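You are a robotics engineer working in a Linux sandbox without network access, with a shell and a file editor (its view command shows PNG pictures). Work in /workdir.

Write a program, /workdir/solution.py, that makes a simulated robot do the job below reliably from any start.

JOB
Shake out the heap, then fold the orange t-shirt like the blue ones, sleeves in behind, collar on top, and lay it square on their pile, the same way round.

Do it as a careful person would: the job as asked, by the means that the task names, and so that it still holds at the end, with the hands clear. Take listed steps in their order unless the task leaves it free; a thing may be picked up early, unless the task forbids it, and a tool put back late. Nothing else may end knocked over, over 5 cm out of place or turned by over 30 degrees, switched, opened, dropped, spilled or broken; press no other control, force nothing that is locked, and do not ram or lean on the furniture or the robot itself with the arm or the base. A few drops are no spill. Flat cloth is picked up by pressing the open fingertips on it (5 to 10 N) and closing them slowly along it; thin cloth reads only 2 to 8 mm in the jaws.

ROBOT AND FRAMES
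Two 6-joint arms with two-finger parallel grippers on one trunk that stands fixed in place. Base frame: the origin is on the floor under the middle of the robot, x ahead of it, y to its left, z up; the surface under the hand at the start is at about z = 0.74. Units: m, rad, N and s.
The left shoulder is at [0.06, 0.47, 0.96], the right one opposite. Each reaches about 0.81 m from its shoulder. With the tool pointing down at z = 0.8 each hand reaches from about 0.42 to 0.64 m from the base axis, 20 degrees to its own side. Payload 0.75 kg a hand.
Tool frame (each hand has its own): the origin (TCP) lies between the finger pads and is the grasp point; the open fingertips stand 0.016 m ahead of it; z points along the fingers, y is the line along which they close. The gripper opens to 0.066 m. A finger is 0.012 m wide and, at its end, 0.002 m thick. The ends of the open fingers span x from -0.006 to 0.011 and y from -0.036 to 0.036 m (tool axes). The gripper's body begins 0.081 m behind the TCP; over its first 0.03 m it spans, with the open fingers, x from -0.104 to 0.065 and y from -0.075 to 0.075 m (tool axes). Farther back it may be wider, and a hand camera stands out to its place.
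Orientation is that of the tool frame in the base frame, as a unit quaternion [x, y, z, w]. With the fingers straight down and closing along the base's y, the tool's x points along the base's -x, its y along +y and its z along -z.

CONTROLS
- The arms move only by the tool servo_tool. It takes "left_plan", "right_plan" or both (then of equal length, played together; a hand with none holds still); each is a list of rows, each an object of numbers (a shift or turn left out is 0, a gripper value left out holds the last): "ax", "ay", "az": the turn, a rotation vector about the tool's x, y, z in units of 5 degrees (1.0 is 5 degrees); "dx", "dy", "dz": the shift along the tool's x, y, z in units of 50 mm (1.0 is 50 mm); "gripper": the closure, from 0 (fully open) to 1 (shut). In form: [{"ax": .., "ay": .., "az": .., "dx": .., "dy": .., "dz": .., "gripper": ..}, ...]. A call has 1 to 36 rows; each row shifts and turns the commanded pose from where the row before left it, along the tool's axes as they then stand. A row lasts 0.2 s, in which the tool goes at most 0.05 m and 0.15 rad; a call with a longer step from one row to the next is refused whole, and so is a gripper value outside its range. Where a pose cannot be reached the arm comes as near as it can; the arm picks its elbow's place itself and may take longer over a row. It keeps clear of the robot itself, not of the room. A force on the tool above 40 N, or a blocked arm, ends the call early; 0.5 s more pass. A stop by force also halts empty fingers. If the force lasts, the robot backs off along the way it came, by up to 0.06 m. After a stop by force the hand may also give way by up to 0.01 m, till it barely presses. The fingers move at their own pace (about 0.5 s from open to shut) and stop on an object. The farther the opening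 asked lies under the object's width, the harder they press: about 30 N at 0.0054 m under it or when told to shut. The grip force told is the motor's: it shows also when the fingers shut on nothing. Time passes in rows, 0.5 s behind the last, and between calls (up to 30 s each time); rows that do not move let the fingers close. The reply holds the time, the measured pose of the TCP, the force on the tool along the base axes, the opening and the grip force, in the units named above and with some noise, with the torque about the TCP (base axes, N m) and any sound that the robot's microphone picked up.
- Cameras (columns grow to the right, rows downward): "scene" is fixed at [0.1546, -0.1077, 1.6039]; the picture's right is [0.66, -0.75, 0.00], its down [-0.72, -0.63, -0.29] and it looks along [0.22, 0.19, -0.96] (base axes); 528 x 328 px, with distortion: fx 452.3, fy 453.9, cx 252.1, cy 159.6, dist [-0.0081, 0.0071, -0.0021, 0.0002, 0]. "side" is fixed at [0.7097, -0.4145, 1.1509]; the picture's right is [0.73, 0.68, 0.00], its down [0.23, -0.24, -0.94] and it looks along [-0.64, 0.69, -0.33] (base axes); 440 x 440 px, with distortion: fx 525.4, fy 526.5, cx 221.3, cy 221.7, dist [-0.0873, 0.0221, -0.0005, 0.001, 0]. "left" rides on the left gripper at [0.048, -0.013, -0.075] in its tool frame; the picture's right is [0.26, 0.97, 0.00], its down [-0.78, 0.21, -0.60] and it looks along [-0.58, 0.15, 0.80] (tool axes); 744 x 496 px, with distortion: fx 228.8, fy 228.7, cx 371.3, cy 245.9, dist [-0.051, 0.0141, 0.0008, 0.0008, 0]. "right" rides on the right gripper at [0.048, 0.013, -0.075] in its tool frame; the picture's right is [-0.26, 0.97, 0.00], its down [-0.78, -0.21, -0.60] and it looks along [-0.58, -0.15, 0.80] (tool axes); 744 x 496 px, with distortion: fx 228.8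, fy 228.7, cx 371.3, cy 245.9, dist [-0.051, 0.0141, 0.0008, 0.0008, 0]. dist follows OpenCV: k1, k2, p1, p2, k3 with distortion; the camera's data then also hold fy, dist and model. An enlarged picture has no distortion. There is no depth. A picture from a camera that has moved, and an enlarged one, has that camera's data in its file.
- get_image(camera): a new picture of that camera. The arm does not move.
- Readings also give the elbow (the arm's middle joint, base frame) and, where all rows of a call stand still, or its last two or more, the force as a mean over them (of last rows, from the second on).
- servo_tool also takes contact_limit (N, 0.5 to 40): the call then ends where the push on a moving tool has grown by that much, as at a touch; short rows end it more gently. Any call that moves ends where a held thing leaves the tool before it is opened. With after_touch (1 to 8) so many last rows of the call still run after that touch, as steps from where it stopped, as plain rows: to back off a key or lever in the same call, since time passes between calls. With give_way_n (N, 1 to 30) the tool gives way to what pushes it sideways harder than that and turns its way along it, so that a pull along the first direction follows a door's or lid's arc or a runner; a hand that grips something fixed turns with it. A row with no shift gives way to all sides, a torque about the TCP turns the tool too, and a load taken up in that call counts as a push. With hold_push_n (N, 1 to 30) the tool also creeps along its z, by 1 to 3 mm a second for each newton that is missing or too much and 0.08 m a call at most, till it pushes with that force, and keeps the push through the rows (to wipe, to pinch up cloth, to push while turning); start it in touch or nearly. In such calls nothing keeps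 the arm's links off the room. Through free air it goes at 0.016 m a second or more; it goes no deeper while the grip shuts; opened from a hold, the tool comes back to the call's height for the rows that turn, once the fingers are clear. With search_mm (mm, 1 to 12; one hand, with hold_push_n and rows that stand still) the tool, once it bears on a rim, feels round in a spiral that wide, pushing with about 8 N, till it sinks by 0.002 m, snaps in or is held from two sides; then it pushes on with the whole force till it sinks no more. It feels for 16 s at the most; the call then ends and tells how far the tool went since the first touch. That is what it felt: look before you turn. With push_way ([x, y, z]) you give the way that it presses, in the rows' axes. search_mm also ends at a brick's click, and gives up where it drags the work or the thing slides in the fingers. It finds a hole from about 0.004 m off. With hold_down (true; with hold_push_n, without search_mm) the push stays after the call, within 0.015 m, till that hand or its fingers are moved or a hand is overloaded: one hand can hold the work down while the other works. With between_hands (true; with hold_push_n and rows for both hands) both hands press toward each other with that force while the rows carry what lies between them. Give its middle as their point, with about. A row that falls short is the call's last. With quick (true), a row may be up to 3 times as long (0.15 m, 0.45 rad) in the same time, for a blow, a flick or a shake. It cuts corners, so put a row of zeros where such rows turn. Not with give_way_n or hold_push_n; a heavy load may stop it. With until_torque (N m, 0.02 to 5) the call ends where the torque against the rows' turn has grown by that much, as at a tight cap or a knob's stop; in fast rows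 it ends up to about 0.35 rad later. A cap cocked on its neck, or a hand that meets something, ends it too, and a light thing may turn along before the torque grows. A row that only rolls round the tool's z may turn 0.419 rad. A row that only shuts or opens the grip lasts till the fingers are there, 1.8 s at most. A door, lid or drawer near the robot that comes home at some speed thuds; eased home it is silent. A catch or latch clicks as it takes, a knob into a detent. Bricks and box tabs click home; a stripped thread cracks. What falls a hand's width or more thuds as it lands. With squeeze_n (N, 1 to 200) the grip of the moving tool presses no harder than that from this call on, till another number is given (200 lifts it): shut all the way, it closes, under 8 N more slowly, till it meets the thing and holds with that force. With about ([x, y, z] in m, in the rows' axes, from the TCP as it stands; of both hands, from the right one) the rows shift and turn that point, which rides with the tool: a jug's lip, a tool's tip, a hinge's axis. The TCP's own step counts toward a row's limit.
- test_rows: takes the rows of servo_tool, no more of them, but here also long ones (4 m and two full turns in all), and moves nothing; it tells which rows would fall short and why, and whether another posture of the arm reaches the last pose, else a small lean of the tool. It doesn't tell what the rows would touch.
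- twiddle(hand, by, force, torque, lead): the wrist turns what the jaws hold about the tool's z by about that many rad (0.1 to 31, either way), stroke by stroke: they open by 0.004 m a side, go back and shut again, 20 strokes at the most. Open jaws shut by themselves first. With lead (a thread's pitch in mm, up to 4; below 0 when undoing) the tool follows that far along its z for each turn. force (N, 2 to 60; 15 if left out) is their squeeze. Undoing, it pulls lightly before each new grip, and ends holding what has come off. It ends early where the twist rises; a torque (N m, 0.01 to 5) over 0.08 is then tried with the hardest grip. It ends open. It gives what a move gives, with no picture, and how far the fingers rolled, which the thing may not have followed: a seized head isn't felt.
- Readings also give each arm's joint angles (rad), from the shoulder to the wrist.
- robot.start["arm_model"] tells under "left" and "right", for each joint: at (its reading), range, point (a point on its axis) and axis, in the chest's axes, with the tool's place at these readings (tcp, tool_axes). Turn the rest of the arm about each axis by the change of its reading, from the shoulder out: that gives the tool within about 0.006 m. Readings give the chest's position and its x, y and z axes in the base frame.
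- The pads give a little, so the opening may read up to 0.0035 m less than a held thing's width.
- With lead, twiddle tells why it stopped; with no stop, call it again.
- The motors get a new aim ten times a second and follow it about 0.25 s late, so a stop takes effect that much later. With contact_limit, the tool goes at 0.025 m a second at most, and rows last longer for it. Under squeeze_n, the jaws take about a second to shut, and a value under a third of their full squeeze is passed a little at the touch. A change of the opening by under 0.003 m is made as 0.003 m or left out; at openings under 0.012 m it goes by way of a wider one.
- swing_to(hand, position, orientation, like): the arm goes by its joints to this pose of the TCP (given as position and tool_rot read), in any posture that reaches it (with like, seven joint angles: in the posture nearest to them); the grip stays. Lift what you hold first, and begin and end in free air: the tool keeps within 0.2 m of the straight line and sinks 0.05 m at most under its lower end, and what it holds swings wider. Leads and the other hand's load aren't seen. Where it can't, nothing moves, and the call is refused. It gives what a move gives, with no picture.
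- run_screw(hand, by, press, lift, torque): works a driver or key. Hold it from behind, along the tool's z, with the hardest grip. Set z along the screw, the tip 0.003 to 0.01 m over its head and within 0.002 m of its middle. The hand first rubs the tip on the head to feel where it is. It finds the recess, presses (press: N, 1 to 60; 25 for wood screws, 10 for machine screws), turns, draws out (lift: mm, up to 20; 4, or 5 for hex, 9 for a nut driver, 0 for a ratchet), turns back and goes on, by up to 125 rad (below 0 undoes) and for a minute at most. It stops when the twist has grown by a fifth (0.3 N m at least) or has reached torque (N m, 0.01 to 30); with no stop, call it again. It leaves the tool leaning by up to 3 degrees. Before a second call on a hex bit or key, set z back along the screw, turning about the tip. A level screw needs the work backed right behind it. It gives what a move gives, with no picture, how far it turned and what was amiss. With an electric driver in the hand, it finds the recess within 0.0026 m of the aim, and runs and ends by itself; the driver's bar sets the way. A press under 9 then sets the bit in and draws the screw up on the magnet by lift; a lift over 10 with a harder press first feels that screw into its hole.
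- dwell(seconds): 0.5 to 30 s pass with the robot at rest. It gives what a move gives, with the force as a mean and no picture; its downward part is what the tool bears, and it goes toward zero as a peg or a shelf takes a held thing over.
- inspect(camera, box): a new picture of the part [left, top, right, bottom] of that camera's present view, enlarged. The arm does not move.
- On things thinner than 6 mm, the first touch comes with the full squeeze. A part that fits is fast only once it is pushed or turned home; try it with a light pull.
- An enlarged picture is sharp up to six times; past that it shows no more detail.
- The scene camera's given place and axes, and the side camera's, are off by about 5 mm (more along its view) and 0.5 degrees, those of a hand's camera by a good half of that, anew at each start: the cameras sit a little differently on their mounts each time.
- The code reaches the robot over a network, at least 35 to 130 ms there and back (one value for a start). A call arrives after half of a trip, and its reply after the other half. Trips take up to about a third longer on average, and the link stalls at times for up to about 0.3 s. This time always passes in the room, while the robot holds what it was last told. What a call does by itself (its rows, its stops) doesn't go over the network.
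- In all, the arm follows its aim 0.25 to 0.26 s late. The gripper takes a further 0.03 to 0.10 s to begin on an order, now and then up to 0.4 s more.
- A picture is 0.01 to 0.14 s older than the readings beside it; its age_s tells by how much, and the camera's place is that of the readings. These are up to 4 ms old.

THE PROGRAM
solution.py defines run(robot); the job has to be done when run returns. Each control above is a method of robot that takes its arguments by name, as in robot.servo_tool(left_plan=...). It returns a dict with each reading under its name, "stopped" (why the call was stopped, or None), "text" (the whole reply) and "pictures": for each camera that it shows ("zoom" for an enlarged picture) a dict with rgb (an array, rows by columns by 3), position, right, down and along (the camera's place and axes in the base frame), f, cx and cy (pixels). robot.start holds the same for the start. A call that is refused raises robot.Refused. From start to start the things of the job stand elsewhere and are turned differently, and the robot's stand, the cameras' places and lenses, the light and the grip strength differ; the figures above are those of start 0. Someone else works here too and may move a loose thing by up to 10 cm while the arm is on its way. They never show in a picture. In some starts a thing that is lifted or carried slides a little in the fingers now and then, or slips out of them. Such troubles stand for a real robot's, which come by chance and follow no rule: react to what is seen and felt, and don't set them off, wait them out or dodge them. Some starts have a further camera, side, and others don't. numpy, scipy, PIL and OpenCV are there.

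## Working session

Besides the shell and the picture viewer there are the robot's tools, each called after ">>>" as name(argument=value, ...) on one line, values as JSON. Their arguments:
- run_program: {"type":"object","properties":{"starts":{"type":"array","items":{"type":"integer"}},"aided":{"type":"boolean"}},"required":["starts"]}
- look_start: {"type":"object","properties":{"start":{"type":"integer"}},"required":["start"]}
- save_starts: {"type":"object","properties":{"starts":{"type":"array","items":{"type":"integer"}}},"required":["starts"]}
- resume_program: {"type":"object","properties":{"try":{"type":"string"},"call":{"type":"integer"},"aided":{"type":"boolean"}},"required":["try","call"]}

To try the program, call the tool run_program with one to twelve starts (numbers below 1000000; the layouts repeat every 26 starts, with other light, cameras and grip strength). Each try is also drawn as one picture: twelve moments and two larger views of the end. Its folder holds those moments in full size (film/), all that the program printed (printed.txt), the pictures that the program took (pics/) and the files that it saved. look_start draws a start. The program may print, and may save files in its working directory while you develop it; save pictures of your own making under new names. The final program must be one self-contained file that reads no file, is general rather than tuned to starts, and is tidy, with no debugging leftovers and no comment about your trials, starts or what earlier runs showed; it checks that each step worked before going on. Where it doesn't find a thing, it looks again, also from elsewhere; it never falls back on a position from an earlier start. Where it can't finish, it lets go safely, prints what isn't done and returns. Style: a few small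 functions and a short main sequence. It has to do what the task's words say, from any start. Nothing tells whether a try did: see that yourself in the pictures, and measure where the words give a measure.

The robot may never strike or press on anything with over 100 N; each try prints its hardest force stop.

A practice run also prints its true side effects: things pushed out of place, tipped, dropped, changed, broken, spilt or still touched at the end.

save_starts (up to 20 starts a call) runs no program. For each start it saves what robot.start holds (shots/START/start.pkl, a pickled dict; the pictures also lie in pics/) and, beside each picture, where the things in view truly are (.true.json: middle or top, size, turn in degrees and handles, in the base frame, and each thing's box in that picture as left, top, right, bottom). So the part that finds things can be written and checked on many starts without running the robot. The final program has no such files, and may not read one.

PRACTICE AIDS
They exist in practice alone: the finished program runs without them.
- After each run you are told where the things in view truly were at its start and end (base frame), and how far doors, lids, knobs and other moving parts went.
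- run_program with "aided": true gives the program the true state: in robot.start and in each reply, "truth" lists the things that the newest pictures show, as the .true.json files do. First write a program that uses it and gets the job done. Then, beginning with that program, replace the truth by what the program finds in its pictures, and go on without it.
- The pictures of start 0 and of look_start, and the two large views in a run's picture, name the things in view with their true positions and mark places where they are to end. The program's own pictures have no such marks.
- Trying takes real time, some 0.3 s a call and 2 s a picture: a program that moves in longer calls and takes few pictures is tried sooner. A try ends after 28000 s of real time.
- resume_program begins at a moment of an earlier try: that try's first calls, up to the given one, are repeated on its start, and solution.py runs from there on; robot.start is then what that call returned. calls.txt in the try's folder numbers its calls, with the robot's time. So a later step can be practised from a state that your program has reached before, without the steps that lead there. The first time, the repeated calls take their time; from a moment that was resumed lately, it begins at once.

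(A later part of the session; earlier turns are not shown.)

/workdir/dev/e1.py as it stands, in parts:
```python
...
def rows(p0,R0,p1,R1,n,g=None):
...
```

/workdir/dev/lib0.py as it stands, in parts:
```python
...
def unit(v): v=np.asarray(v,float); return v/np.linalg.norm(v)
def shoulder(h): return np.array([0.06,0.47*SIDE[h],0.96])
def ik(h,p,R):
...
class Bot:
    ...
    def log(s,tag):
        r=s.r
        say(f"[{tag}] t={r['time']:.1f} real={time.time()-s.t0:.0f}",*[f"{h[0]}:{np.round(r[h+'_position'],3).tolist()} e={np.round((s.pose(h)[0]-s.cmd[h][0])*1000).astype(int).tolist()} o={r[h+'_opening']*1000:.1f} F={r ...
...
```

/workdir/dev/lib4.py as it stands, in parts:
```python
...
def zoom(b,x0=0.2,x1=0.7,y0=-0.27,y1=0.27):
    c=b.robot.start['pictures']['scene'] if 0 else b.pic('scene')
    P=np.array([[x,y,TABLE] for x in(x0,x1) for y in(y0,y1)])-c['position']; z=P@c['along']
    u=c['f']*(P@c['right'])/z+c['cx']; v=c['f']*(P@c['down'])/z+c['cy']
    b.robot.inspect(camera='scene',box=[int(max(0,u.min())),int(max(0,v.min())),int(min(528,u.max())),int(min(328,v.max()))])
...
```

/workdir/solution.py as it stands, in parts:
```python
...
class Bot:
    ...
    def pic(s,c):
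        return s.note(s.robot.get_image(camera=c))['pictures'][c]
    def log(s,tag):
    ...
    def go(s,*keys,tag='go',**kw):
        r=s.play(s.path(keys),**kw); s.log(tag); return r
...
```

View /workdir/t.png

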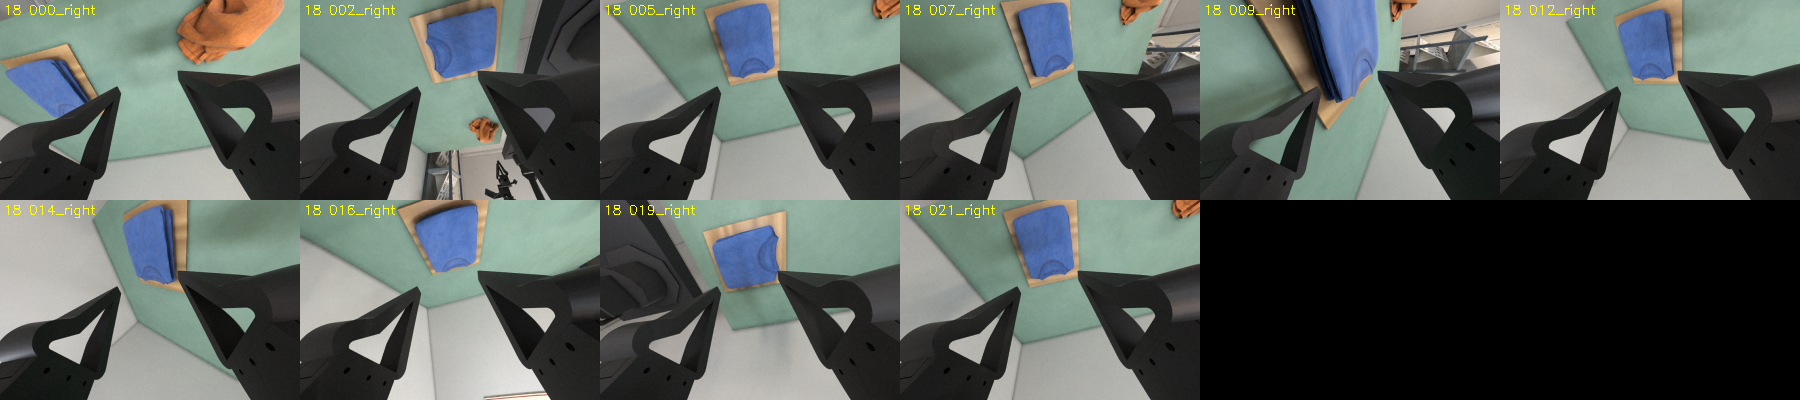

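```bash
mkdir -p /workdir/src; cd /workdir; cat > src/a_motion.py <<'E'
"""Shake out a heaped t-shirt, fold it like the ones on the pile and lay it on them."""
from collections import namedtuple

import cv2
import numpy as np
from scipy.optimize import least_squares
from scipy.spatial.transform import Rotation

HANDS = ("left", "right")
SIDE = {"left": 1, "right": -1}
OTHER = {"left": "right", "right": "left"}
X, Y, Z = np.eye(3)
TABLE = 0.74                 # height of the table top
BEAM = 0.175                 # front of the beam that carries the arms
UPPER_ARM, FOREARM, HAND = 0.306, 0.300, 0.200
TIPS = 0.016                 # fingertips ahead of the tool point
HALF_JAW = 0.034             # half of the full opening
EMPTY = 0.0007               # shut jaws that read less hold nothing


class Trouble(Exception):
    """A step did not work."""


# ---------------------------------------------------------------- geometry

def unit(v):
    return np.asarray(v, float) / np.linalg.norm(v)


def at(xy, height=0.0):
    """The point at this height over the table."""
    return np.array([xy[0], xy[1], TABLE + height])


def flat(v):
    return np.array([v[0], v[1], 0.0])


def heading(v):
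    return np.arctan2(v[1], v[0])


def toward(angle):
    return np.array([np.cos(angle), np.sin(angle)])


def leftward(v):
    return np.array([-v[1], v[0]])


def leaning(way, angle):
    """The turn that swings downward fingers by this angle toward a level direction."""
    return Rotation.from_rotvec(angle * np.cross(unit(flat(way)), Z))


def down(yaw):
    """Fingers straight down, closing along the heading yaw + 90 degrees."""
    return Rotation.from_euler("z", yaw) * Rotation.from_quat([0, 1, 0, 0])


def shoulder(hand):
    return np.array([0.06, 0.47 * SIDE[hand], 0.96])


def arm_angles(hand, place, turn):
    """Room left to the arm's limits (m), the forearm's frame and the three wrist angles."""
    wrist = place - HAND * turn.apply(Z) - shoulder(hand)
    span = np.linalg.norm(wrist)
    slope = np.arctan2(np.hypot(*wrist[:2]), wrist[2])
    bend = [np.arccos(np.clip((a * a + span * span - b * b) / (2 * a * span), -1, 1))
            for a, b in ((UPPER_ARM, FOREARM), (FOREARM, UPPER_ARM))]
    forearm = Rotation.from_euler("ZY", [heading(wrist), slope + bend[1]])
    m = (forearm.inv() * turn).as_matrix()
    roll, pitch, twist = np.arctan2(m[1, 2], m[0, 2]), np.arccos(m[2, 2]), np.arctan2(m[2, 1], -m[2, 0])
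    room = min(0.6 - span, 0.2 * (1.419 - slope + bend[0]), 0.2 * (2.199 - pitch), 0.2 * (3.0 - abs(twist)))
    return room, forearm, (roll, pitch, twist)


def room(hand, place, turn):
    return arm_angles(hand, place, turn)[0]


def within_reach(hand, place, turn):
    """This orientation, leaned away from the shoulder as far as the reach asks."""
    for angle in np.radians(np.arange(0, 100, 1.5)):
        leaned = leaning(place - shoulder(hand), angle) * turn
        if room(hand, place, leaned) > 0.008:
            return leaned
    raise Trouble(f"the {hand} hand cannot reach {np.round(place, 2)}")


def pinching(hand, xy, across, most_turn=80, least_lean=0):
    """Orientation with both fingertips level at xy, closing as nearly along `across` as the arm can.

    Returns it with its awkwardness (rad), or (None, inf).
    """
    outward = heading(at(xy) - shoulder(hand))
    yaw = (heading(across) - outward) % np.pi - np.pi / 2 + outward
    choices = sorted((abs(lean) + 1.3 * abs(more), lean, more)
                     for lean in range(least_lean, 55, 3) for more in range(-most_turn, most_turn + 1, 10))
    for cost, lean, more in choices:
        way = yaw + np.radians(more)
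        turn = leaning(toward(way), np.radians(lean)) * down(way)
        if all(room(hand, at(xy) - back * turn.apply(Z), turn) > 0.010 for back in (0.008, 0.07)):
            return turn, np.radians(cost)
    return None, np.inf


# ---------------------------------------------------------------- moving

Aim = namedtuple("Aim", "place turn grip", defaults=(None, None, None))


def between(first, last, share):
    """The pose at this share of the way between two poses."""
    swing = (first.turn.inv() * last.turn).as_rotvec()
    return Aim(first.place + share * (last.place - first.place),
               first.turn * Rotation.from_rotvec(share * swing), last.grip)


class Arms:
    """Both arms: keeps track of the commanded poses and turns ways into rows."""

    def __init__(self, robot):
        self.robot = robot
        self.readings = robot.start
        self.aim = {hand: self.pose(hand) for hand in HANDS}

    def pose(self, hand):
        return Aim(np.array(self.readings[hand + "_position"]), Rotation.from_quat(self.readings[hand + "_tool_rot"]))

    def holds(self, hand):
        return EMPTY < self.readings[hand + "_opening"] < 0.02

    def gap(self):
        return np.linalg.norm(self.pose("left").place - self.pose("right").place)

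    def move(self, *legs, step=0.045, quick=False):
        """Go through legs, each a dict of hand: Aim; what an Aim leaves out stays."""
        swing = 0.42 if quick else 0.14
        hands = [hand for hand in HANDS if any(hand in leg for leg in legs)]
        wanted = {hand: self.aim[hand] for hand in hands}
        poses = [wanted]
        for leg in legs:
            goal = {}
            for hand in hands:
                place, turn, grip = leg.get(hand, Aim())
                goal[hand] = Aim(wanted[hand].place if place is None else np.array(place, float),
                                 wanted[hand].turn if turn is None else turn, grip)
            for pose in self.split(wanted, goal, step, swing):
                pose = {hand: aim._replace(turn=within_reach(hand, aim.place, aim.turn)) for hand, aim in pose.items()}
                poses += self.split(poses[-1], pose, step * 1.05, swing * 1.05)
            wanted = goal
        for first in range(0, len(poses) - 1, 36):
            self.play(poses[first:first + 37], quick)

    @staticmethod
    def split(first, last, step, swing):
        need = max(max(np.linalg.norm(last[hand].place - first[hand].place) / step,
                       (first[hand].turn.inv() * last[hand].turn).magnitude() / swing) for hand in first)
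        count = max(1, int(np.ceil(need - 1e-6)))
        return [{hand: between(first[hand], last[hand], (i + 1) / count) for hand in first} for i in range(count)]

    def play(self, poses, quick):
        plans = {hand + "_plan": [] for hand in poses[0]}
        for before, after in zip(poses, poses[1:]):
            for hand, aim in after.items():
                back = before[hand].turn.inv()
                values = [*back.apply(aim.place - before[hand].place) / 0.05,
                          *(back * aim.turn).as_rotvec(degrees=True) / 5]
                row = dict(zip(("dx", "dy", "dz", "ax", "ay", "az"), map(float, values)))
                if aim.grip is not None:
                    row["gripper"] = float(aim.grip)
                plans[hand + "_plan"].append(row)
        try:
            self.readings = self.robot.servo_tool(**plans, quick=quick)
        except self.robot.Refused as refusal:
            raise Trouble(f"a move was refused: {refusal}") from None
        why = self.readings["stopped"] or next((key for key in self.readings if "out of reach" in key), None)
        for hand, aim in poses[-1].items():
            self.aim[hand] = self.pose(hand) if why else aim._replace(grip=None)
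        if why:
            raise Trouble(why)
E
cat > src/b_sight.py <<'E'


# ---------------------------------------------------------------- seeing

UNKNOWN, GREEN, WOOD, ORANGE, BLUE, WHITE = range(6)
HUES = np.array([[0.03, 0.04], [-0.16, 0.14], [0.23, 0.34], [0.46, 0.50], [-0.25, -0.36]], "f4")  # ln R/G, ln G/B
CELL = 0.0025
CORNER = np.array([0.10, -0.90])
GRID = CORNER + CELL * np.stack(np.mgrid[:380, :640], -1)

# Half of the flat shirt's outline (across from its middle, along from its hem), from the hem to the neck.
HALF_OUTLINE = np.array([[0, 0], [0.152, 0], [0.158, 0.245], [0.192, 0.238], [0.245, 0.322],
                         [0.14, 0.380], [0.053, 0.425], [0.03, 0.413], [0, 0.410]])
PARTS = ("hem", "side", "underarm", "cuff", "sleeve", "shoulder", "neck", "neck")
LENGTH = 0.425


def morph(mask, how, size):
    kernel = cv2.getStructuringElement(cv2.MORPH_ELLIPSE, (size, size))
    return cv2.morphologyEx(mask.astype("u1"), how, kernel) > 0


def biggest(mask):
    """The largest blob of a mask, with its holes filled."""
    blob = np.zeros(mask.shape, "u1")
    contours = cv2.findContours(mask.astype("u1"), cv2.RETR_EXTERNAL, cv2.CHAIN_APPROX_NONE)[0]
    if contours:
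        cv2.drawContours(blob, [max(contours, key=cv2.contourArea)], 0, 1, -1)
    return blob > 0


def rim(inside, outside, reach=5):
    """The border cells of one mask that lie next to another."""
    return inside & ~morph(inside, cv2.MORPH_ERODE, 3) & morph(outside, cv2.MORPH_DILATE, reach)


def sample(field, xy):
    """A field over the table's grid, read at points."""
    cells = ((np.asarray(xy) - CORNER) / CELL).reshape(-1, 2).T
    return map_coordinates(field.astype("f4"), cells, order=1, mode="nearest").reshape(np.shape(xy)[:-1])


def colours(rgb):
    """A label for each pixel, from its hue after balancing on the table's green."""
    smooth = cv2.GaussianBlur(rgb.astype("f4"), (0, 0), 0.8) + 4
    hue, light = np.log(smooth[..., :2] / smooth[..., 1:]), smooth.max(-1)
    green = (hue[..., 0] - 0.8 * hue[..., 1] < -0.15) & (hue[..., 1] > -0.05) & (light > 60)
    if green.mean() > 0.02:
        hue += HUES[GREEN] - np.median(hue[green], axis=0)
    labels = ((hue[..., None, :] - HUES) ** 2).sum(-1).argmin(-1).astype("u1")
    blend = morph(labels == ORANGE, cv2.MORPH_DILATE, 5) & ~morph(labels == WOOD, cv2.MORPH_OPEN, 5)
    labels[blend & (hue[..., 0] > 0.2)] = ORANGE
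    labels[light < 45] = UNKNOWN
    if green.any():
        labels[(labels == UNKNOWN) & (light > 0.9 * np.median(light[green]))] = WHITE
    return labels


class View:
    """One picture, labelled, with the geometry of its camera."""

    def __init__(self, picture):
        self.labels = colours(picture["rgb"])
        self.place = np.array(picture["position"])
        self.axes = np.array([picture["right"], picture["down"], picture["along"]])
        self.lens = np.array([[picture["f"], 0, picture["cx"]],
                              [0, picture.get("fy", picture["f"]), picture["cy"]], [0, 0, 1]])
        self.distortion = np.array(picture.get("dist", [0] * 5), float)

    def rays(self, mask, most=400):
        """Directions of up to so many of a mask's pixels."""
        pixels = np.argwhere(mask)[:, ::-1].astype(float)
        if not len(pixels):
            return np.zeros((0, 3))
        pixels = pixels[::1 + len(pixels) // most, None]
        seen = cv2.undistortPoints(pixels, self.lens, self.distortion)[:, 0]
        rays = np.c_[seen, np.ones(len(seen))] @ self.axes
        return rays[rays[:, 2] < -0.3 * np.linalg.norm(rays, axis=1)]

    def land(self, rays, height):
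        """Where rays meet the level at this height over the table."""
        return (self.place + rays * ((TABLE + height - self.place[2]) / rays[:, 2:]))[:, :2]

    def read(self, xy, height):
        """The labels seen at points of the level at this height."""
        seen = (np.concatenate([xy, np.full(xy.shape[:-1] + (1,), TABLE + height)], -1) - self.place) @ self.axes.T
        slant = seen[..., :2] / np.maximum(seen[..., 2:], 1e-3)
        square = np.minimum((slant ** 2).sum(-1, keepdims=True), 9)
        k1, k2 = self.distortion[:2]
        pixels = (slant * (1 + k1 * square + k2 * square ** 2) * self.lens.diagonal()[:2] + self.lens[:2, 2])
        pixels = np.clip(pixels, -9, 9999).astype("f4")
        return cv2.remap(self.labels, pixels[..., 0], pixels[..., 1], cv2.INTER_NEAREST)

    def turned(self, turn):
        """The same picture from a camera turned by this rotation vector."""
        view = copy.copy(self)
        view.axes = Rotation.from_rotvec(turn).apply(self.axes)
        return view


class Chart:
    """The table from above, pieced together from views; earlier views count first."""

    def __init__(self, views, height=0.004):
        self.labels = np.zeros(GRID.shape[:2], "u1")
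        for view in views:
            fresh = view.read(GRID, height)
            vacant = morph(np.isin(self.labels, (UNKNOWN, WHITE)), cv2.MORPH_OPEN, 7) & (fresh != UNKNOWN)
            self.labels[vacant] = fresh[vacant]
        self.table = self.labels == GREEN
        self.cloth = biggest(morph(morph(self.labels == ORANGE, cv2.MORPH_OPEN, 3), cv2.MORPH_CLOSE, 3)) & ~self.table
        self.outline = GRID[rim(self.cloth, self.table, 7)]
        outside = cv2.distanceTransform((~self.cloth).astype("u1"), cv2.DIST_L2, 5)
        inside = cv2.distanceTransform(self.cloth.astype("u1"), cv2.DIST_L2, 5)
        self.distance = CELL * np.where(self.cloth, 0.5 - inside, outside - 0.5)

    def area(self):
        return self.cloth.sum() * CELL ** 2

    def shows_print(self):
        inner = self.distance < -0.01
        return (inner & np.isin(self.labels, (BLUE, WHITE))).sum() * CELL ** 2 > 6e-4

    def tip(self, way):
        """The point of the cloth's outline that lies farthest in this direction."""
        if len(self.outline) < 10:
            raise Trouble("the shirt is not in sight")
        score = self.outline @ unit(way)
        best = self.outline[score > score.max() - 0.004]
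        return best[np.argmin(np.linalg.norm(best - best.mean(0), axis=1))]

    def edge(self, point, way, span=0.08):
        """Where the cloth ends on the line from a point in this direction."""
        line = point + np.arange(-span, span, 0.001)[:, None] * way
        covered = np.nonzero(sample(self.distance, line) < 0)[0]
        if not len(covered):
            raise Trouble("the shirt is not where it should be")
        return line[covered[-1]]


def register(view, chart, guess):
    """The turn of a hand camera that lays the cloth's outline in its view onto a chart's."""
    rays = view.rays(rim(biggest(view.labels == ORANGE), view.labels == GREEN, 7))
    near = np.zeros(chart.labels.shape, bool)
    near[rim(chart.cloth, chart.table, 7)] = True
    blind = morph(np.isin(chart.labels, (UNKNOWN, WHITE)) & ~chart.cloth, cv2.MORPH_OPEN, 7)
    blind = morph(blind, cv2.MORPH_DILATE, 9)
    turn = guess
    for scale in (0.015, 0.005, 0.003):
        shared = rays[sample(blind, view.land(Rotation.from_rotvec(turn).apply(rays), 0.004)) < 0.1] if len(rays) else rays
        if len(shared) < 40:
            break

        def misfit(trial):
            spots = view.land(Rotation.from_rotvec(trial).apply(shared), 0.004)
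            return np.r_[(sample(chart.distance, spots) + 0.001) / scale, (trial - guess) / 0.03]
        turn = least_squares(misfit, turn, loss="cauchy", x_scale=0.01, diff_step=None, jac=slopes(misfit)).x
    return turn


def slopes(function, step=1e-3):
    """A Jacobian by differences that are wide enough for gridded fields."""
    return lambda x: np.stack([(function(x + d) - function(x - d)) / (2 * step) for d in step * np.eye(len(x))], 1)


def pattern():
    """Points along the flat shirt's outline, their outward normals and their parts' names."""
    points, normals, names = [], [], []
    for first, last, name in zip(HALF_OUTLINE, HALF_OUTLINE[1:], PARTS):
        count = int(np.linalg.norm(last - first) / 0.006)
        for mirror in ([1, 1], [-1, 1]):
            points += [(first + (last - first) * (i + 0.5) / count) * mirror for i in range(count)]
            normals += [-leftward(unit(last - first)) * mirror] * count
            names += [name] * count
    return np.array(points), np.array(normals), np.array(names)


class Shirt:
    """Where the flat shirt's pattern lies on the table."""
    POINTS, NORMALS, NAMES = pattern()

    def __init__(self, origin, angle):
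        self.origin, self.angle = np.array(origin), angle
        self.along = toward(angle)
        self.across = -leftward(self.along)

    def way(self, local):
        return np.asarray(local) @ np.array([self.across, self.along])

    def point(self, local):
        return self.origin + self.way(local)

    def match(self, chart, parts, side=0, slack=0.008):
        """The share of these parts' outline along which the cloth really ends."""
        chosen = np.isin(self.NAMES, parts) & (self.POINTS[:, 0] * side >= 0)
        points, out = self.point(self.POINTS[chosen]), slack * self.way(self.NORMALS[chosen])
        return np.mean((sample(chart.distance, points - out) < 0) & (sample(chart.distance, points + out) > 0))

    def refined(self, chart, parts):
        chosen = self.POINTS[np.isin(self.NAMES, parts)]

        def misfit(trial):
            return sample(chart.distance, Shirt(trial[:2], trial[2]).point(chosen)) / 0.003
        found = least_squares(misfit, [*self.origin, self.angle], loss="cauchy", x_scale=0.01, jac=slopes(misfit)).x
        return Shirt(found[:2], found[2])

    @classmethod
    def find(cls, chart, parts, angles=np.arange(0, 360, 4)):
        """The place where these parts of the pattern fit the cloth's outline best."""
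        chosen = np.isin(cls.NAMES, parts)
        middle = cls.POINTS[chosen].mean(0)
        sign = cv2.resize(np.clip(-chart.distance / 0.01, -1, 1).astype("f4"), None, fx=0.5, fy=0.5)
        best = (-np.inf, None)
        for angle in np.radians(angles):
            trial, kernel = cls([0, 0], angle), np.zeros((141, 141), "f4")
            for depth in (-0.01, 0.01):
                cells = np.round(trial.way(cls.POINTS[chosen] + depth * cls.NORMALS[chosen] - middle) / (2 * CELL))
                np.add.at(kernel, tuple(cells.astype(int).T + 70), -np.sign(depth))
            score = cv2.filter2D(sign, -1, kernel, borderType=cv2.BORDER_REPLICATE)
            row, column = np.unravel_index(score.argmax(), score.shape)
            if score.max() > best[0]:
                best = (score.max(), cls(GRID[2 * row, 2 * column] - trial.way(middle), angle))
        return best[1].refined(chart, parts)
E
sed -i 's/^from collections import namedtuple/import copy\nfrom collections import namedtuple/; s/^from scipy.optimize import least_squares/from scipy.ndimage import map_coordinates\nfrom scipy.optimize import least_squares/' src/a_motion.py
cat > dev/draw.py <<'E'
def draw_chart(chart,shirt=None,marks=(),box=(0.15,0.85,-0.45,0.45)):
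    pal=np.array([[0,0,0],[90,130,90],[110,170,210],[40,130,240],[200,80,40],[255,255,255]],'u1')
    im=pal[chart.labels]; im[chart.cloth&~np.isin(chart.labels,(ORANGE,BLUE,WHITE))]=(120,0,120)
    im[rim(chart.cloth,chart.table,7)]=(0,0,160)
    c=lambda p: tuple(np.round((np.asarray(p)[:2]-CORNER)/CELL).astype(int)[::-1].tolist())
    if shirt is not None:
        for p in shirt.point(Shirt.POINTS): cv2.circle(im,c(p),0,(255,255,0),-1)
    for p in marks: cv2.circle(im,c(p),3,(255,0,255),1)
    (j0,i0),(j1,i1)=c((box[0],box[2])),c((box[1],box[3]))
    return im[i0:i1,j0:j1][::-1,::-1].copy()
E
cat > dev/off.py <<'E'
import json,glob,sys,time
for f in('src/a_motion.py','src/b_sight.py','dev/draw.py'): exec(open('/workdir/'+f).read())
def load(f):
    c=json.load(open(f[:-4]+'.json')); c['rgb']=cv2.imread(f)[:,:,::-1].copy(); return c
def tile(ims,n=5,f='/workdir/t.png'):
    ims=list(ims)
    while len(ims)%n: ims.append(ims[0]*0)
    cv2.imwrite(f,np.vstack([np.hstack(ims[i:i+n]) for i in range(0,len(ims),n)]))
E
cat > /tmp/t.py <<'E'
exec(open('/workdir/dev/off.py').read())
ims=[]
for f in [sorted(glob.glob(f'runs/{r}/pics/*scene.png'))[-1] for r in('008_start0','008_start11','008_start14','008_start19','008_start24','008_start4','013_start0','009_start0','010_start0')]+['runs/019_start0/pics/056_scene.png']:
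    t=time.time(); ch=Chart([View(load(f))]); t1=time.time(); s=Shirt.find(ch,('cuff','sleeve','shoulder','neck','side')); print(f,round(t1-t,2),round(time.time()-t1,2),[round(s.match(ch,p),2) for p in (('shoulder','neck'),('sleeve','cuff'),('side',),('hem',))],ch.shows_print(),round(ch.area(),3))
    ims.append(draw_chart(ch,s))
tile(ims)
E
python3 /tmp/t.py
```

```text
runs/008_start0/pics/037_scene.png 0.06 0.26 [np.float64(1.0), np.float64(0.84), np.float64(0.48), np.float64(0.0)] True 0.099
runs/008_start11/pics/037_scene.png 0.06 0.27 [np.float64(0.66), np.float64(0.69), np.float64(0.46), np.float64(0.0)] True 0.101
runs/008_start14/pics/041_scene.png 0.06 0.26 [np.float64(0.64), np.float64(0.39), np.float64(0.0), np.float64(0.0)] False 0.046
runs/008_start19/pics/039_scene.png 0.06 0.27 [np.float64(0.9), np.float64(0.76), np.float64(0.49), np.float64(0.1)] True 0.102
runs/008_start24/pics/041_scene.png 0.06 0.27 [np.float64(0.42), np.float64(0.14), np.float64(0.02), np.float64(0.0)] False 0.024
runs/008_start4/pics/042_scene.png 0.06 0.26 [np.float64(0.26), np.float64(0.33), np.float64(0.2), np.float64(0.0)] False 0.037
runs/013_start0/pics/056_scene.png 0.05 0.26 [np.float64(0.92), np.float64(0.6), np.float64(0.96), np.float64(0.8)] True 0.136
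runs/009_start0/pics/056_scene.png 0.06 0.26 [np.float64(0.0), np.float64(0.37), np.float64(0.74), np.float64(0.0)] False 0.101
runs/010_start0/pics/077_scene.png 0.06 0.27 [np.float64(1.0), np.float64(0.21), np.float64(0.89), np.float64(0.8)] True 0.133
runs/019_start0/pics/056_scene.png 0.05 0.26 [np.float64(0.42), np.float64(0.2), np.float64(0.38), np.float64(0.0)] False 0.115
```

View /workdir/t.png

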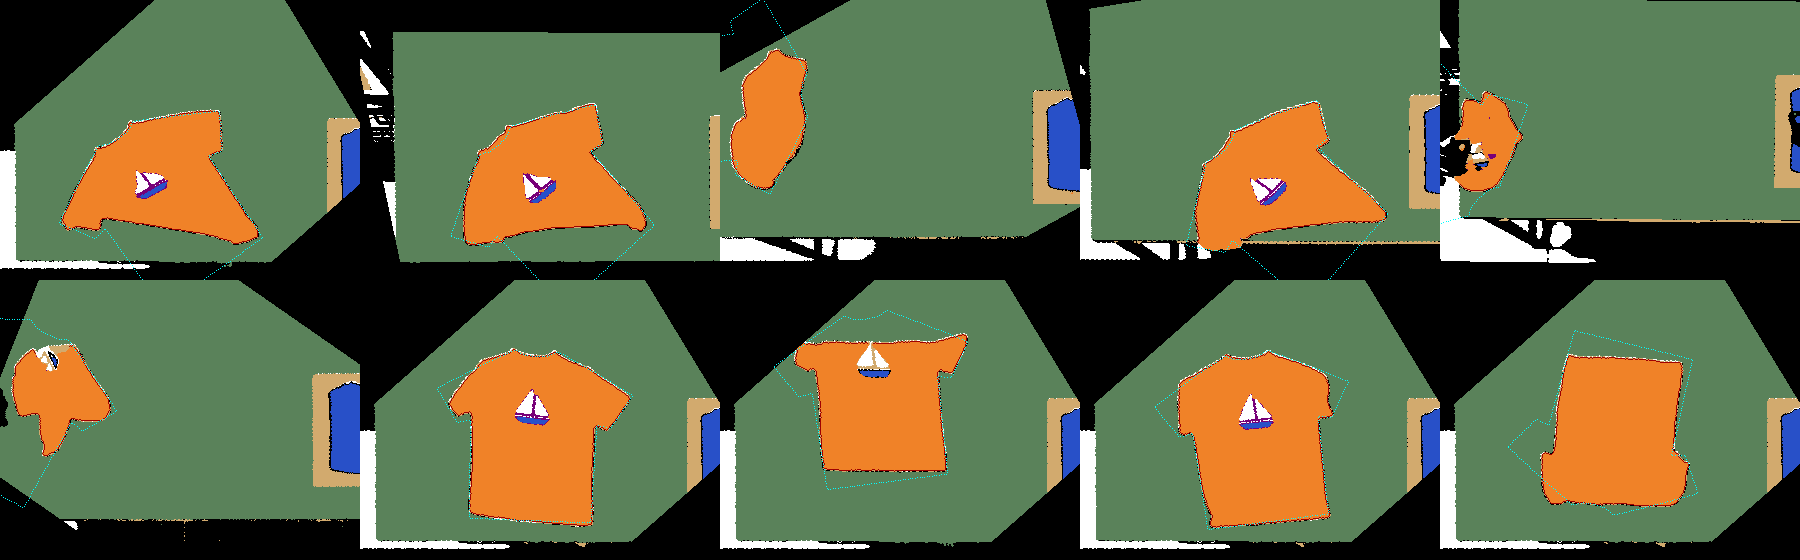

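```bash
cd /workdir; grep -h "hover\|press\|slide" runs/019_start0/log.txt runs/018_start0/log.txt | sed -E 's/ real=[0-9]+//; s/ o=[0-9.]+//g' | cut -c1-220
cat > src/c_hands.py <<'E'


# ---------------------------------------------------------------- working

Grasp = namedtuple("Grasp", "spot out turn")     # a point of the cloth's edge, the way out there, the hand's turn


def look_out(hand):
    """The pose from which a hand's camera overlooks the table without hiding it from the scene camera."""
    turn = leaning(-SIDE[hand] * Y, 0.38) * down(-SIDE[hand] * np.pi / 2)
    return Aim(np.array([0.44, 0.36 * SIDE[hand], 1.15]), turn, 0.0)


def grasp_at(hand, spot, out, most_turn=80, least_lean=0):
    turn, _ = pinching(hand, spot, out, most_turn, least_lean)
    if turn is None:
        raise Trouble(f"the {hand} hand cannot get at {np.round(spot, 2)}")
    return Grasp(np.array(spot), unit(out), turn)


class Worker:
    """The robot's skills: looking at the table, taking cloth and letting it go."""

    def __init__(self, robot):
        self.robot = robot
        self.arms = Arms(robot)
        self.move = self.arms.move
        self.camera_turn = {hand: np.zeros(3) for hand in HANDS}

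    def view(self, camera):
        return View(self.robot.get_image(camera=camera)["pictures"][camera])

    def retire(self, hands=HANDS):
        """Take these hands up and aside."""
        away = [hand for hand in hands if np.linalg.norm(self.arms.aim[hand].place - look_out(hand).place) > 0.005]
        if away:
            lift = {hand: Aim(at(self.arms.aim[hand].place, max(0.16, self.arms.aim[hand].place[2] - TABLE))) for hand in away}
            self.move(lift, {hand: look_out(hand) for hand in away}, step=0.09, quick=True)

    def survey(self, hands=HANDS):
        """A chart of the table; the hands' cameras add what the scene camera misses of the cloth."""
        self.retire(hands)
        views = [self.view("scene")]
        chart = Chart(views)
        for hand in sorted(hands, key=lambda hand: -SIDE[hand] * chart.blind_side()):
            if chart.blind_side() or chart.area() < 0.005:
                view = self.view(hand)
                self.camera_turn[hand] = register(view, chart, self.camera_turn[hand])
                views.append(view.turned(self.camera_turn[hand]))
                chart = Chart(views)
        return chart

    def edge_shift(self, hand, grasp):
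        """How much farther out than expected the hand's own camera sees the cloth's edge."""
        shifts = np.arange(-0.04, 0.04, 0.001)
        lines = grasp.spot + shifts[:, None] * grasp.out + np.linspace(-0.006, 0.006, 5)[:, None, None] * leftward(grasp.out)
        covered = (self.view(hand).read(lines, 0.004) == ORANGE).mean(0) > 0.5
        if covered.sum() < 8 or covered[-5:].any():
            raise Trouble("the cloth's edge is not where it was seen")
        return shifts[np.nonzero(covered)[0][-1]]

    def pinch(self, grasps, inset=0.009, grip=0.4):
        """Press the open fingertips on the cloth's edge and close them along it."""
        place, way = {}, {}
        for hand, grasp in grasps.items():
            way[hand] = grasp.turn.apply(Z)
            corner = 0.008 * abs(grasp.turn.apply(X)[2])
            place[hand] = at(grasp.spot - inset * grasp.out, corner) - TIPS * way[hand]
        self.move({hand: Aim(place[hand] - 0.07 * way[hand] + 0.06 * Z, grasps[hand].turn, grip) for hand in grasps},
                  step=0.09, quick=True)
        self.move({hand: Aim(place[hand] - 0.045 * way[hand]) for hand in grasps}, step=0.03)
        for hand, grasp in grasps.items():
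            lag = self.arms.aim[hand].place - self.arms.pose(hand).place
            place[hand] += flat(lag) + flat(self.edge_shift(hand, grasp) * grasp.out)
        self.move({hand: Aim(place[hand] - 0.04 * way[hand]) for hand in grasps},
                  {hand: Aim(place[hand] - 0.009 * Z) for hand in grasps}, step=0.02)
        self.shut({hand: [(place[hand] - (0.009 - 0.001 * i) * Z, closure)
                          for i, closure in enumerate(np.linspace(grip, 1, 6))][1:] for hand in grasps})

    def shut(self, courses):
        """Close the jaws, each hand through its list of (place, closure), and check that they hold cloth."""
        try:
            self.move(*[{hand: Aim(place, None, closure) for hand, (place, closure) in zip(courses, stage)}
                        for stage in zip(*courses.values())])
        except Trouble:
            self.move({hand: Aim(grip=1.0) for hand in courses})
        self.check(courses)

    def check(self, hands):
        for hand in hands:
            if not self.arms.holds(hand):
                raise Trouble(f"the {hand} hand holds no cloth")

    def let_go(self, hands, grip=0.5):
        """Open the jaws and draw the fingers back."""
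        self.move({hand: Aim(grip=grip) for hand in hands})
        self.move({hand: Aim(self.arms.aim[hand].place + 0.05 * Z - 0.04 * self.arms.aim[hand].turn.apply(Z))
                   for hand in hands}, step=0.03)

    def stretch(self, widest):
        """Draw the hands apart till the cloth between them is taut; gives their distance then."""
        places = {hand: self.arms.aim[hand].place for hand in HANDS}
        middle, line = sum(places.values()) / 2, places["left"] - places["right"]
        for width in np.arange(np.linalg.norm(line) + 0.026, widest, 0.026):
            self.move({hand: Aim(middle + SIDE[hand] * width / 2 * unit(line)) for hand in HANDS})
            if width - self.arms.gap() > 0.02:
                break
        self.check(HANDS)
        return self.arms.gap()

    def shake(self, hands, depth=0.11):
        top = {hand: Aim(self.arms.aim[hand].place) for hand in hands}
        low = {hand: Aim(top[hand].place - depth * Z) for hand in hands}
        self.move(*[low, low, top, top] * 2, step=0.14, quick=True)
        self.check(hands)
E
python3 - <<'E'
s=open('/workdir/src/b_sight.py').read()
s=s.replace('''    def shows_print(self):''','''    def blind_side(self):
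        """0 if the cloth's outline is seen all round, else 1 or -1 as more of it is missed on the left or right."""
        blind = GRID[rim(self.cloth, morph(np.isin(self.labels, (UNKNOWN, WHITE)) & ~self.cloth, cv2.MORPH_OPEN, 9))]
        return 0 if len(blind) < 5 else 1 if blind[:, 1].mean() > 0 else -1

    def near_edge(self):
        """Where the table begins in front of the robot."""
        ahead = morph(self.table | self.cloth, cv2.MORPH_OPEN, 9) & (np.abs(GRID[..., 1]) < 0.25)
        return np.median(GRID[ahead.argmax(0), 0, 0][ahead.any(0)])

    def shows_print(self):''')
s=s.replace('''    near = np.zeros(chart.labels.shape, bool)
    near[rim(chart.cloth, chart.table, 7)] = True
''','').replace(" diff_step=None,","")
open('/workdir/src/b_sight.py','w').write(s)
E
cat > src/d_open.py <<'E'


# ---------------------------------------------------------------- opening the shirt

TOP_PARTS = ("neck", "shoulder", "sleeve", "cuff", "side")
HOLD_U = 0.14


def take_tip(worker, hand, spot, out):
    """Pinch a corner of the cloth, with the jaws turned as suits the arm."""
    worker.pinch({hand: grasp_at(hand, spot, out)}, inset=0.014)


def hang_out(worker, hand):
    """Lift the cloth clear, shake it and lower it sideways, so that its far corner trails on the table."""
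    side = SIDE[hand]
    start = worker.arms.aim[hand].place
    top = np.array([0.40, 0.03 * side, 1.36])
    turn = leaning(top - shoulder(hand), 1.2) * down(heading(top - shoulder(hand)))
    worker.move({hand: Aim(start + 0.1 * Z)}, {hand: Aim(top, turn)})
    worker.shake([hand])
    worker.move({hand: Aim(at(top, 0.52))}, {hand: Aim(at([0.40, 0.28 * side], 0.31), leaning(X, 0.8) * down(0))}, step=0.035)
    worker.check([hand])


def take_trailing_tip(worker, hand):
    out = np.array([0.0, SIDE[hand]])
    for attempt in range(3):
        try:
            return take_tip(worker, hand, worker.survey([hand]).tip(out), out)
        except Trouble:
            worker.let_go([hand])
            worker.check([OTHER[hand]])
            if attempt == 2:
                raise


def both(x, height, y, width, turn=None, skew=0.0):
    """A leg that takes the hands side by side to one height."""
    return {hand: Aim(at([x, y + SIDE[hand] * width / 2], height), None if turn is None else turn[hand]) for hand in HANDS}


def lay_across(worker, first, edge):
    """Stretch the cloth between the hands and lay it down toward the robot."""
    turn = {hand: down(-0.4 * SIDE[hand]) for hand in HANDS}
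    second = OTHER[first]
    worker.move({second: Aim(worker.arms.aim[second].place + 0.1 * Z)})
    worker.move(both(0.50, 0.46, 0, min(0.40, worker.arms.gap()), turn))
    width = worker.stretch(0.58) - 0.01
    y, end = -0.09 * SIDE[first], max(0.27, edge - 0.01)
    worker.move(both(0.62, 0.38, y / 3, width, turn), both(0.55, 0.26, y, width, turn), both(end, 0.045, y, width, turn))
    worker.let_go(HANDS, 0.3)
    return width


def shake_out(worker, chart, hand, spot, out):
    take_tip(worker, hand, spot, out)
    hang_out(worker, hand)
    take_trailing_tip(worker, OTHER[hand])
    lay_across(worker, hand, chart.near_edge())


def shoulder_grasps(chart, shirt):
    grasps = {}
    for hand in HANDS:
        side = SIDE[hand] * np.sign(shirt.across[1])
        out = shirt.way(unit([0.47 * side, 0.88]))
        spot = shirt.point([HOLD_U * side, np.interp(HOLD_U, HALF_OUTLINE[6:3:-1, 0], HALF_OUTLINE[6:3:-1, 1])])
        grasps[hand] = grasp_at(hand, chart.edge(spot, out, 0.03), out, 40)
    return grasps


def lay_flat(worker, chart, shirt):
    """Hang the shirt up by its shoulders and lay it down toward the robot."""
    grasps = shoulder_grasps(chart, shirt)
    worker.pinch(grasps)
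    turn = {}
    for hand, grasp in grasps.items():
        jaws = heading(grasp.turn.apply(Y)) - shirt.angle
        turn[hand] = down(-SIDE[hand] * np.pi / 2)
    worker.move({hand: Aim(worker.arms.aim[hand].place + 0.08 * Z) for hand in HANDS}, both(0.46, 0.46, 0, 2 * HOLD_U - 0.04, turn))
    width = worker.stretch(0.5) - 0.008
    worker.shake(HANDS, 0.04)
    end = max(0.27, chart.near_edge() + 0.055)
    ahead = {hand: leaning(X, 0.5) * turn[hand] for hand in HANDS}
    worker.move(both(0.68, 0.44, 0, width, turn), both(end + 0.36, 0.33, 0, width, turn),
                both(end + 0.15, 0.11, 0, width, ahead), both(end, 0.03, 0, width, ahead))
    worker.let_go(HANDS)
E
cat > dev/hooks.py <<'E'


import time, sys
LOG=open('log.txt','w'); T0=time.time(); COUNT=[0]
def say(*a): print(*a,file=LOG,flush=True)
def _caller():
    f=sys._getframe(2); n=[]
    while f and len(n)<2:
        if f.f_code.co_name not in('move','play','wrapped','<lambda>'): n.append(f.f_code.co_name)
        f=f.f_back
    return '<'.join(n)
_play=Arms.play
def wrapped(s,poses,quick):
    err=''
    try: _play(s,poses,quick)
    except Trouble as e: err='!! '+str(e); raise
    finally:
        r=s.readings; CALLS[0]+=1
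        say(f"{CALLS[0]} [{_caller()}] t={r['time']:.1f}",*[f"{h[0]}:{np.round(r[h+'_position'],3).tolist()} e={np.round((s.pose(h).place-poses[-1][h].place)*1000).astype(int).tolist()} o={r[h+'_opening']*1000:.1f} F={r[h+'_ft_force']}" for h in poses[0]],err)
Arms.play=wrapped; CALLS=[0]; TRUTH={}
def _view(s,camera):
    r=s.robot.get_image(camera=camera); CALLS[0]+=1
    for t in r.get('truth') or []: TRUTH[t['name']]=t
    return View(r['pictures'][camera])
Worker.view=_view
_survey=Worker.survey
def _sv(s,*a,**k):
    c=_survey(s,*a,**k); note(c); say('  survey: area %.3f print %s blind %d cam'%(c.area(),c.shows_print(),c.blind_side()),{h:np.round(np.degrees(v),1).tolist() for h,v in s.camera_turn.items()},'real %.0f'%(time.time()-T0)); return c
Worker.survey=_sv
def note(c,shirt=None,marks=()):
    cv2.imwrite('chart_%03d.png'%CALLS[0],draw_chart(c,shirt,marks))
_es=Worker.edge_shift
def _e(s,h,g):
    v=_es(s,h,g); say('  edge shift',h,round(v*1000),'spot',np.round(g.spot,3),'lean',round(np.degrees(np.arccos(-g.turn.apply(Z)[2]))),'off',round(np.degrees(np.arccos(min(1,abs(g.turn.apply(Y)[:2]@g.out)))))); return v
Worker.edge_shift=_e
def begin(robot):
    if 'time' not in robot.start: robot.start.update(robot.servo_tool(left_plan=[{}]))
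    return Worker(robot)
E
cat > dev/m1.py <<'E'
def run(robot):
    global HOLD_U
    w=begin(robot)
    HOLD_U=[0.12,0.145,0.17][int(abs(robot.start['left_position'][0])*1e4)%3]; say('HOLD_U',HOLD_U)
    try:
        chart=w.survey()
        for attempt in range(3):
            opts=[]
            for h in HANDS:
                out=np.array([0,SIDE[h]*1.]); spot=chart.tip(out); opts.append((pinching(h,spot,out)[1]+0.2*(h=='left'),h,spot,out))
            _,h,spot,out=min(opts,key=lambda o:o[0])
            try: shake_out(w,chart,h,spot,out)
            except Trouble as e: say('TROUBLE',e); w.let_go(HANDS,0.0)
            chart=w.survey(); s=Shirt.find(chart,TOP_PARTS); note(chart,s); m=s.match(chart,('neck','shoulder')); say('match',m)
            if m>0.7: break
        lay_flat(w,chart,s)
        chart=w.survey(); s=Shirt.find(chart,PARTS); note(chart,s)
    except Trouble as e: say('TROUBLE',e)
E
cat > mk <<'E'
#!/bin/bash
cd /workdir; cat src/[a-y]_*.py dev/draw.py dev/hooks.py "$@" > solution.py; python3 -m py_compile solution.py; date
E
./mk dev/m1.py
```

```text
[hover] t=60.4 l:[0.407, 0.224, 0.78] e=[10, 3, 6] F=[1.5, -0.4, 3.0] r:[0.544, 0.017, 0.776] e=[7, -8, -1] F=[-10.5, -13.5, 4.2]  
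[press] t=61.4 l:[0.403, 0.221, 0.759] e=[16, 3, 12] F=[0.7, 0.8, 14.1] r:[0.547, 0.026, 0.766] e=[18, -8, 15] F=[-6.1, -9.5, 9.1]  
[hover] t=86.2 l:[0.6, 0.109, 0.778] e=[10, 6, 1] F=[-4.6, 3.5, 3.0] r:[0.3, -0.42, 0.999] e=[1, 1, -1] F=[0.3, 1.3, -4.8]  
[press] t=87.1 l:[0.597, 0.103, 0.761] e=[16, 7, 9] F=[6.5, -4.2, 6.5] r:[0.301, -0.42, 0.999] e=[1, 1, -1] F=[-0.7, 1.4, -3.9]  
[hover] t=100.0 l:[0.325, 0.377, 0.951] e=[5, -3, 1] F=[5.6, -3.0, 0.3] r:[0.602, -0.151, 0.781] e=[9, -6, 4] F=[-9.3, -7.4, 1.9]  
[press] t=100.9 l:[0.325, 0.377, 0.951] e=[5, -3, 1] F=[4.9, -2.2, -0.8] r:[0.598, -0.144, 0.762] e=[13, -6, 11] F=[6.7, 4.8, 5.7]  
[hover] t=142.4 l:[0.298, 0.421, 1.001] e=[-1, 0, 0] F=[4.8, -1.5, 0.9] r:[0.55, -0.127, 0.795] e=[0, -10, -3] F=[-10.2, -5.3, 4.3]  
[press] t=143.6 l:[0.298, 0.421, 1.001] e=[-1, 0, 0] F=[6.2, -1.4, 1.3] r:[0.551, -0.117, 0.769] e=[1, -11, -1] F=[-11.8, -6.2, 7.3]  
[slide] t=145.2 l:[0.298, 0.422, 1.001] e=[-1, 1, 0] F=[4.7, -1.2, 0.2] r:[0.571, -0.087, 0.77] e=[21, -30, 4] F=[-12.9, -15.4, 11.6]  
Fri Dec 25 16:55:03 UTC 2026
```

>>> run_program(starts=[1,3,5,7,9,12], aided=true)

```text
start 1: the program ran to its end; ended at 44 s after 33 calls; force stops 0; side effects: none; picture: runs/022_start1/film.png
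truly, at the start (base frame, m): orange t-shirt middle [0.393, 0.084, 0.774], its own corners (two of the hem, then the upper outer ends) [[0.323, 0.085, 0.742], [0.38, 0.084, 0.741], [0.42, -0.01, 0.741], [0.334, 0.167, 0.745]], the middle of its top edge [0.485, 0.077, 0.742], 21% lying open
truly, at the end (base frame, m): orange t-shirt middle [0.355, 0.064, 0.743], its own corners (two of the hem, then the upper outer ends) [[0.312, -0.035, 0.742], [0.327, -0.165, 0.742], [0.593, -0.003, 0.75], [0.235, 0.279, 0.708]], the middle of its top edge [0.464, 0.224, 0.742], 78% lying open; folded blue t-shirt middle [0.468, -0.458, 0.779], turned -91.0 degrees; folded blue t-shirt middle [0.478, -0.456, 0.758], turned -93.0 degrees; pile board middle [0.473, -0.454, 0.744], turned -92.0 degrees

start 3: the program ran to its end; ended at 124 s after 89 calls; force stops 0; side effects: none; picture: runs/022_start3/film.png
truly, at the start (base frame, m): orange t-shirt middle [0.34, 0.111, 0.774], its own corners (two of the hem, then the upper outer ends) [[0.271, 0.116, 0.742], [0.327, 0.111, 0.741], [0.36, 0.015, 0.741], [0.287, 0.197, 0.745]], the middle of its top edge [0.431, 0.098, 0.742], 21% lying open; folded blue t-shirt middle [0.413, -0.408, 0.779], turned -89.0 degrees; folded blue t-shirt middle [0.423, -0.404, 0.758], turned -91.0 degrees; pile board middle [0.418, -0.403, 0.744], turned -90.0 degrees
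truly, at the end (base frame, m): orange t-shirt middle [0.351, 0.126, 0.746], its own corners (two of the hem, then the upper outer ends) [[0.575, 0.247, 0.743], [0.521, -0.071, 0.744], [0.24, -0.091, 0.746], [0.284, 0.364, 0.751]], the middle of its top edge [0.341, 0.136, 0.746], 73% lying open; folded blue t-shirt middle [0.413, -0.408, 0.779], turned -89.0 degrees; folded blue t-shirt middle [0.423, -0.404, 0.758], turned -91.0 degrees; pile board middle [0.418, -0.403, 0.744], turned -90.0 degrees

start 5: the program crashed; ended at 96 s after 72 calls; force stops 0; side effects: none; picture: runs/022_start5/film.png
truly, at the start (base frame, m): orange t-shirt middle [0.333, 0.059, 0.774], its own corners (two of the hem, then the upper outer ends) [[0.265, 0.07, 0.742], [0.32, 0.061, 0.741], [0.345, -0.038, 0.741], [0.288, 0.15, 0.745]], the middle of its top edge [0.423, 0.038, 0.742], 21% lying open; folded blue t-shirt middle [0.414, -0.415, 0.779], turned -89.0 degrees; folded blue t-shirt middle [0.424, -0.412, 0.758], turned -92.0 degrees; pile board middle [0.419, -0.411, 0.744], turned -90.0 degrees
truly, at the end (base frame, m): orange t-shirt middle [0.338, 0.057, 0.747], its own corners (two of the hem, then the upper outer ends) [[0.542, 0.159, 0.742], [0.525, -0.114, 0.742], [0.272, -0.154, 0.763], [0.269, 0.295, 0.747]], the middle of its top edge [0.186, 0.062, 0.742], 79% lying open; folded blue t-shirt middle [0.424, -0.417, 0.758], turned -93.0 degrees; folded blue t-shirt middle [0.414, -0.42, 0.779], turned -90.0 degrees; pile board middle [0.419, -0.416, 0.744], turned -92.0 degrees
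solution.py:664: RuntimeWarning: invalid value encountered in arccos
  v=_es(s,h,g); say('  edge shift',h,round(v*1000),'spot',np.round(g.spot,3),'lean',round(np.degrees(np.arccos(-g.turn.apply(Z)[2]))),'off',round(np.degrees(np.arccos(min(1,abs(g.turn.apply(Y)[:2]@g.out)))))); return v
Traceback (most recent call last):
  File "solution.py", line 684, in run
    lay_flat(w,chart,s)
    ~~~~~~~~^^^^^^^^^^^
  File "solution.py", line 608, in lay_flat
    worker.pinch(grasps)
    ~~~~~~~~~~~~^^^^^^^^
  File "solution.py", line 491, in pinch
    place[hand] += flat(lag) + flat(self.edge_shift(hand, grasp) * grasp.out)
                                    ~~~~~~~~~~~~~~~^^^^^^^^^^^^^
  File "solution.py", line 664, in _e
    v=_es(s,h,g); say('  edge shift',h,round(v*1000),'spot',np.round(g.spot,3),'lean',round(np.degrees(np.arccos(-g.turn.apply(Z)[2]))),'off',round(np.degrees(np.arccos(min(1,abs(g.turn.apply(Y)[:2]@g.out)))))); return v
                                                                                      ~~~~~^^^^^^^^^^^^^^^^^^^^^^^^^^^^^^^^^^^^^^^^^^^^
ValueError: cannot convert float NaN to integer

start 7: the program crashed; ended at 63 s after 48 calls; force stops 0; side effects: none; picture: runs/022_start7/film.png
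truly, at the start (base frame, m): orange t-shirt middle [0.436, -0.065, 0.774], its own corners (two of the hem, then the upper outer ends) [[0.367, -0.055, 0.742], [0.423, -0.064, 0.741], [0.451, -0.162, 0.741], [0.388, 0.025, 0.745]], the middle of its top edge [0.526, -0.083, 0.742], 21% lying open
truly, at the end (base frame, m): orange t-shirt middle [0.357, 0.093, 0.733], its own corners (two of the hem, then the upper outer ends) [[0.285, 0.36, 0.727], [0.398, 0.128, 0.742], [0.285, -0.136, 0.678], [0.555, 0.193, 0.749]], the middle of its top edge [0.462, -0.046, 0.742], 60% lying open; folded blue t-shirt middle [0.514, -0.513, 0.758], turned -94.0 degrees; folded blue t-shirt middle [0.504, -0.515, 0.779], turned -91.0 degrees; pile board middle [0.509, -0.51, 0.744], turned -92.0 degrees
solution.py:664: RuntimeWarning: invalid value encountered in arccos
  v=_es(s,h,g); say('  edge shift',h,round(v*1000),'spot',np.round(g.spot,3),'lean',round(np.degrees(np.arccos(-g.turn.apply(Z)[2]))),'off',round(np.degrees(np.arccos(min(1,abs(g.turn.apply(Y)[:2]@g.out)))))); return v
Traceback (most recent call last):
  File "solution.py", line 684, in run
    lay_flat(w,chart,s)
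    ~~~~~~~~^^^^^^^^^^^
  File "solution.py", line 608, in lay_flat
    worker.pinch(grasps)
    ~~~~~~~~~~~~^^^^^^^^
  File "solution.py", line 491, in pinch
    place[hand] += flat(lag) + flat(self.edge_shift(hand, grasp) * grasp.out)
                                    ~~~~~~~~~~~~~~~^^^^^^^^^^^^^
  File "solution.py", line 664, in _e
    v=_es(s,h,g); say('  edge shift',h,round(v*1000),'spot',np.round(g.spot,3),'lean',round(np.degrees(np.arccos(-g.turn.apply(Z)[2]))),'off',round(np.degrees(np.arccos(min(1,abs(g.turn.apply(Y)[:2]@g.out)))))); return v
                                                                                      ~~~~~^^^^^^^^^^^^^^^^^^^^^^^^^^^^^^^^^^^^^^^^^^^^
ValueError: cannot convert float NaN to integer

start 9: the program ran to its end; ended at 131 s after 95 calls; force stops 0; side effects: none; picture: runs/022_start9/film.png
truly, at the start (base frame, m): orange t-shirt middle [0.379, 0.093, 0.774], its own corners (two of the hem, then the upper outer ends) [[0.31, 0.1, 0.742], [0.366, 0.093, 0.741], [0.397, -0.003, 0.741], [0.328, 0.18, 0.745]], the middle of its top edge [0.47, 0.078, 0.742], 21% lying open; folded blue t-shirt middle [0.463, -0.456, 0.779], turned -89.0 degrees; folded blue t-shirt middle [0.473, -0.452, 0.758], turned -91.0 degrees; pile board middle [0.468, -0.452, 0.744], turned -90.0 degrees
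truly, at the end (base frame, m): orange t-shirt middle [0.295, 0.116, 0.752], its own corners (two of the hem, then the upper outer ends) [[0.417, 0.055, 0.742], [0.281, -0.148, 0.759], [0.393, 0.132, 0.746], [0.263, 0.344, 0.75]], the middle of its top edge [0.312, 0.256, 0.742], 39% lying open; folded blue t-shirt middle [0.463, -0.456, 0.779], turned -89.0 degrees; folded blue t-shirt middle [0.473, -0.452, 0.758], turned -91.0 degrees; pile board middle [0.468, -0.452, 0.744], turned -90.0 degrees

start 12: the program ran to its end; ended at 137 s after 96 calls; force stops 0; side effects: none; picture: runs/022_start12/film.png
truly, at the start (base frame, m): orange t-shirt middle [0.347, -0.174, 0.774], its own corners (two of the hem, then the upper outer ends) [[0.277, -0.174, 0.742], [0.334, -0.175, 0.741], [0.375, -0.268, 0.741], [0.287, -0.092, 0.745]], the middle of its top edge [0.439, -0.179, 0.742], 21% lying open; folded blue t-shirt middle [0.419, -0.616, 0.779], turned -89.0 degrees; folded blue t-shirt middle [0.429, -0.612, 0.758], turned -92.0 degrees; pile board middle [0.424, -0.612, 0.744], turned -90.0 degrees
truly, at the end (base frame, m): orange t-shirt middle [0.338, 0.108, 0.751], its own corners (two of the hem, then the upper outer ends) [[0.416, -0.068, 0.742], [0.383, -0.078, 0.756], [0.328, 0.241, 0.759], [0.459, 0.177, 0.744]], the middle of its top edge [0.24, 0.282, 0.755], 53% lying open; folded blue t-shirt middle [0.419, -0.616, 0.779], turned -89.0 degrees
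```

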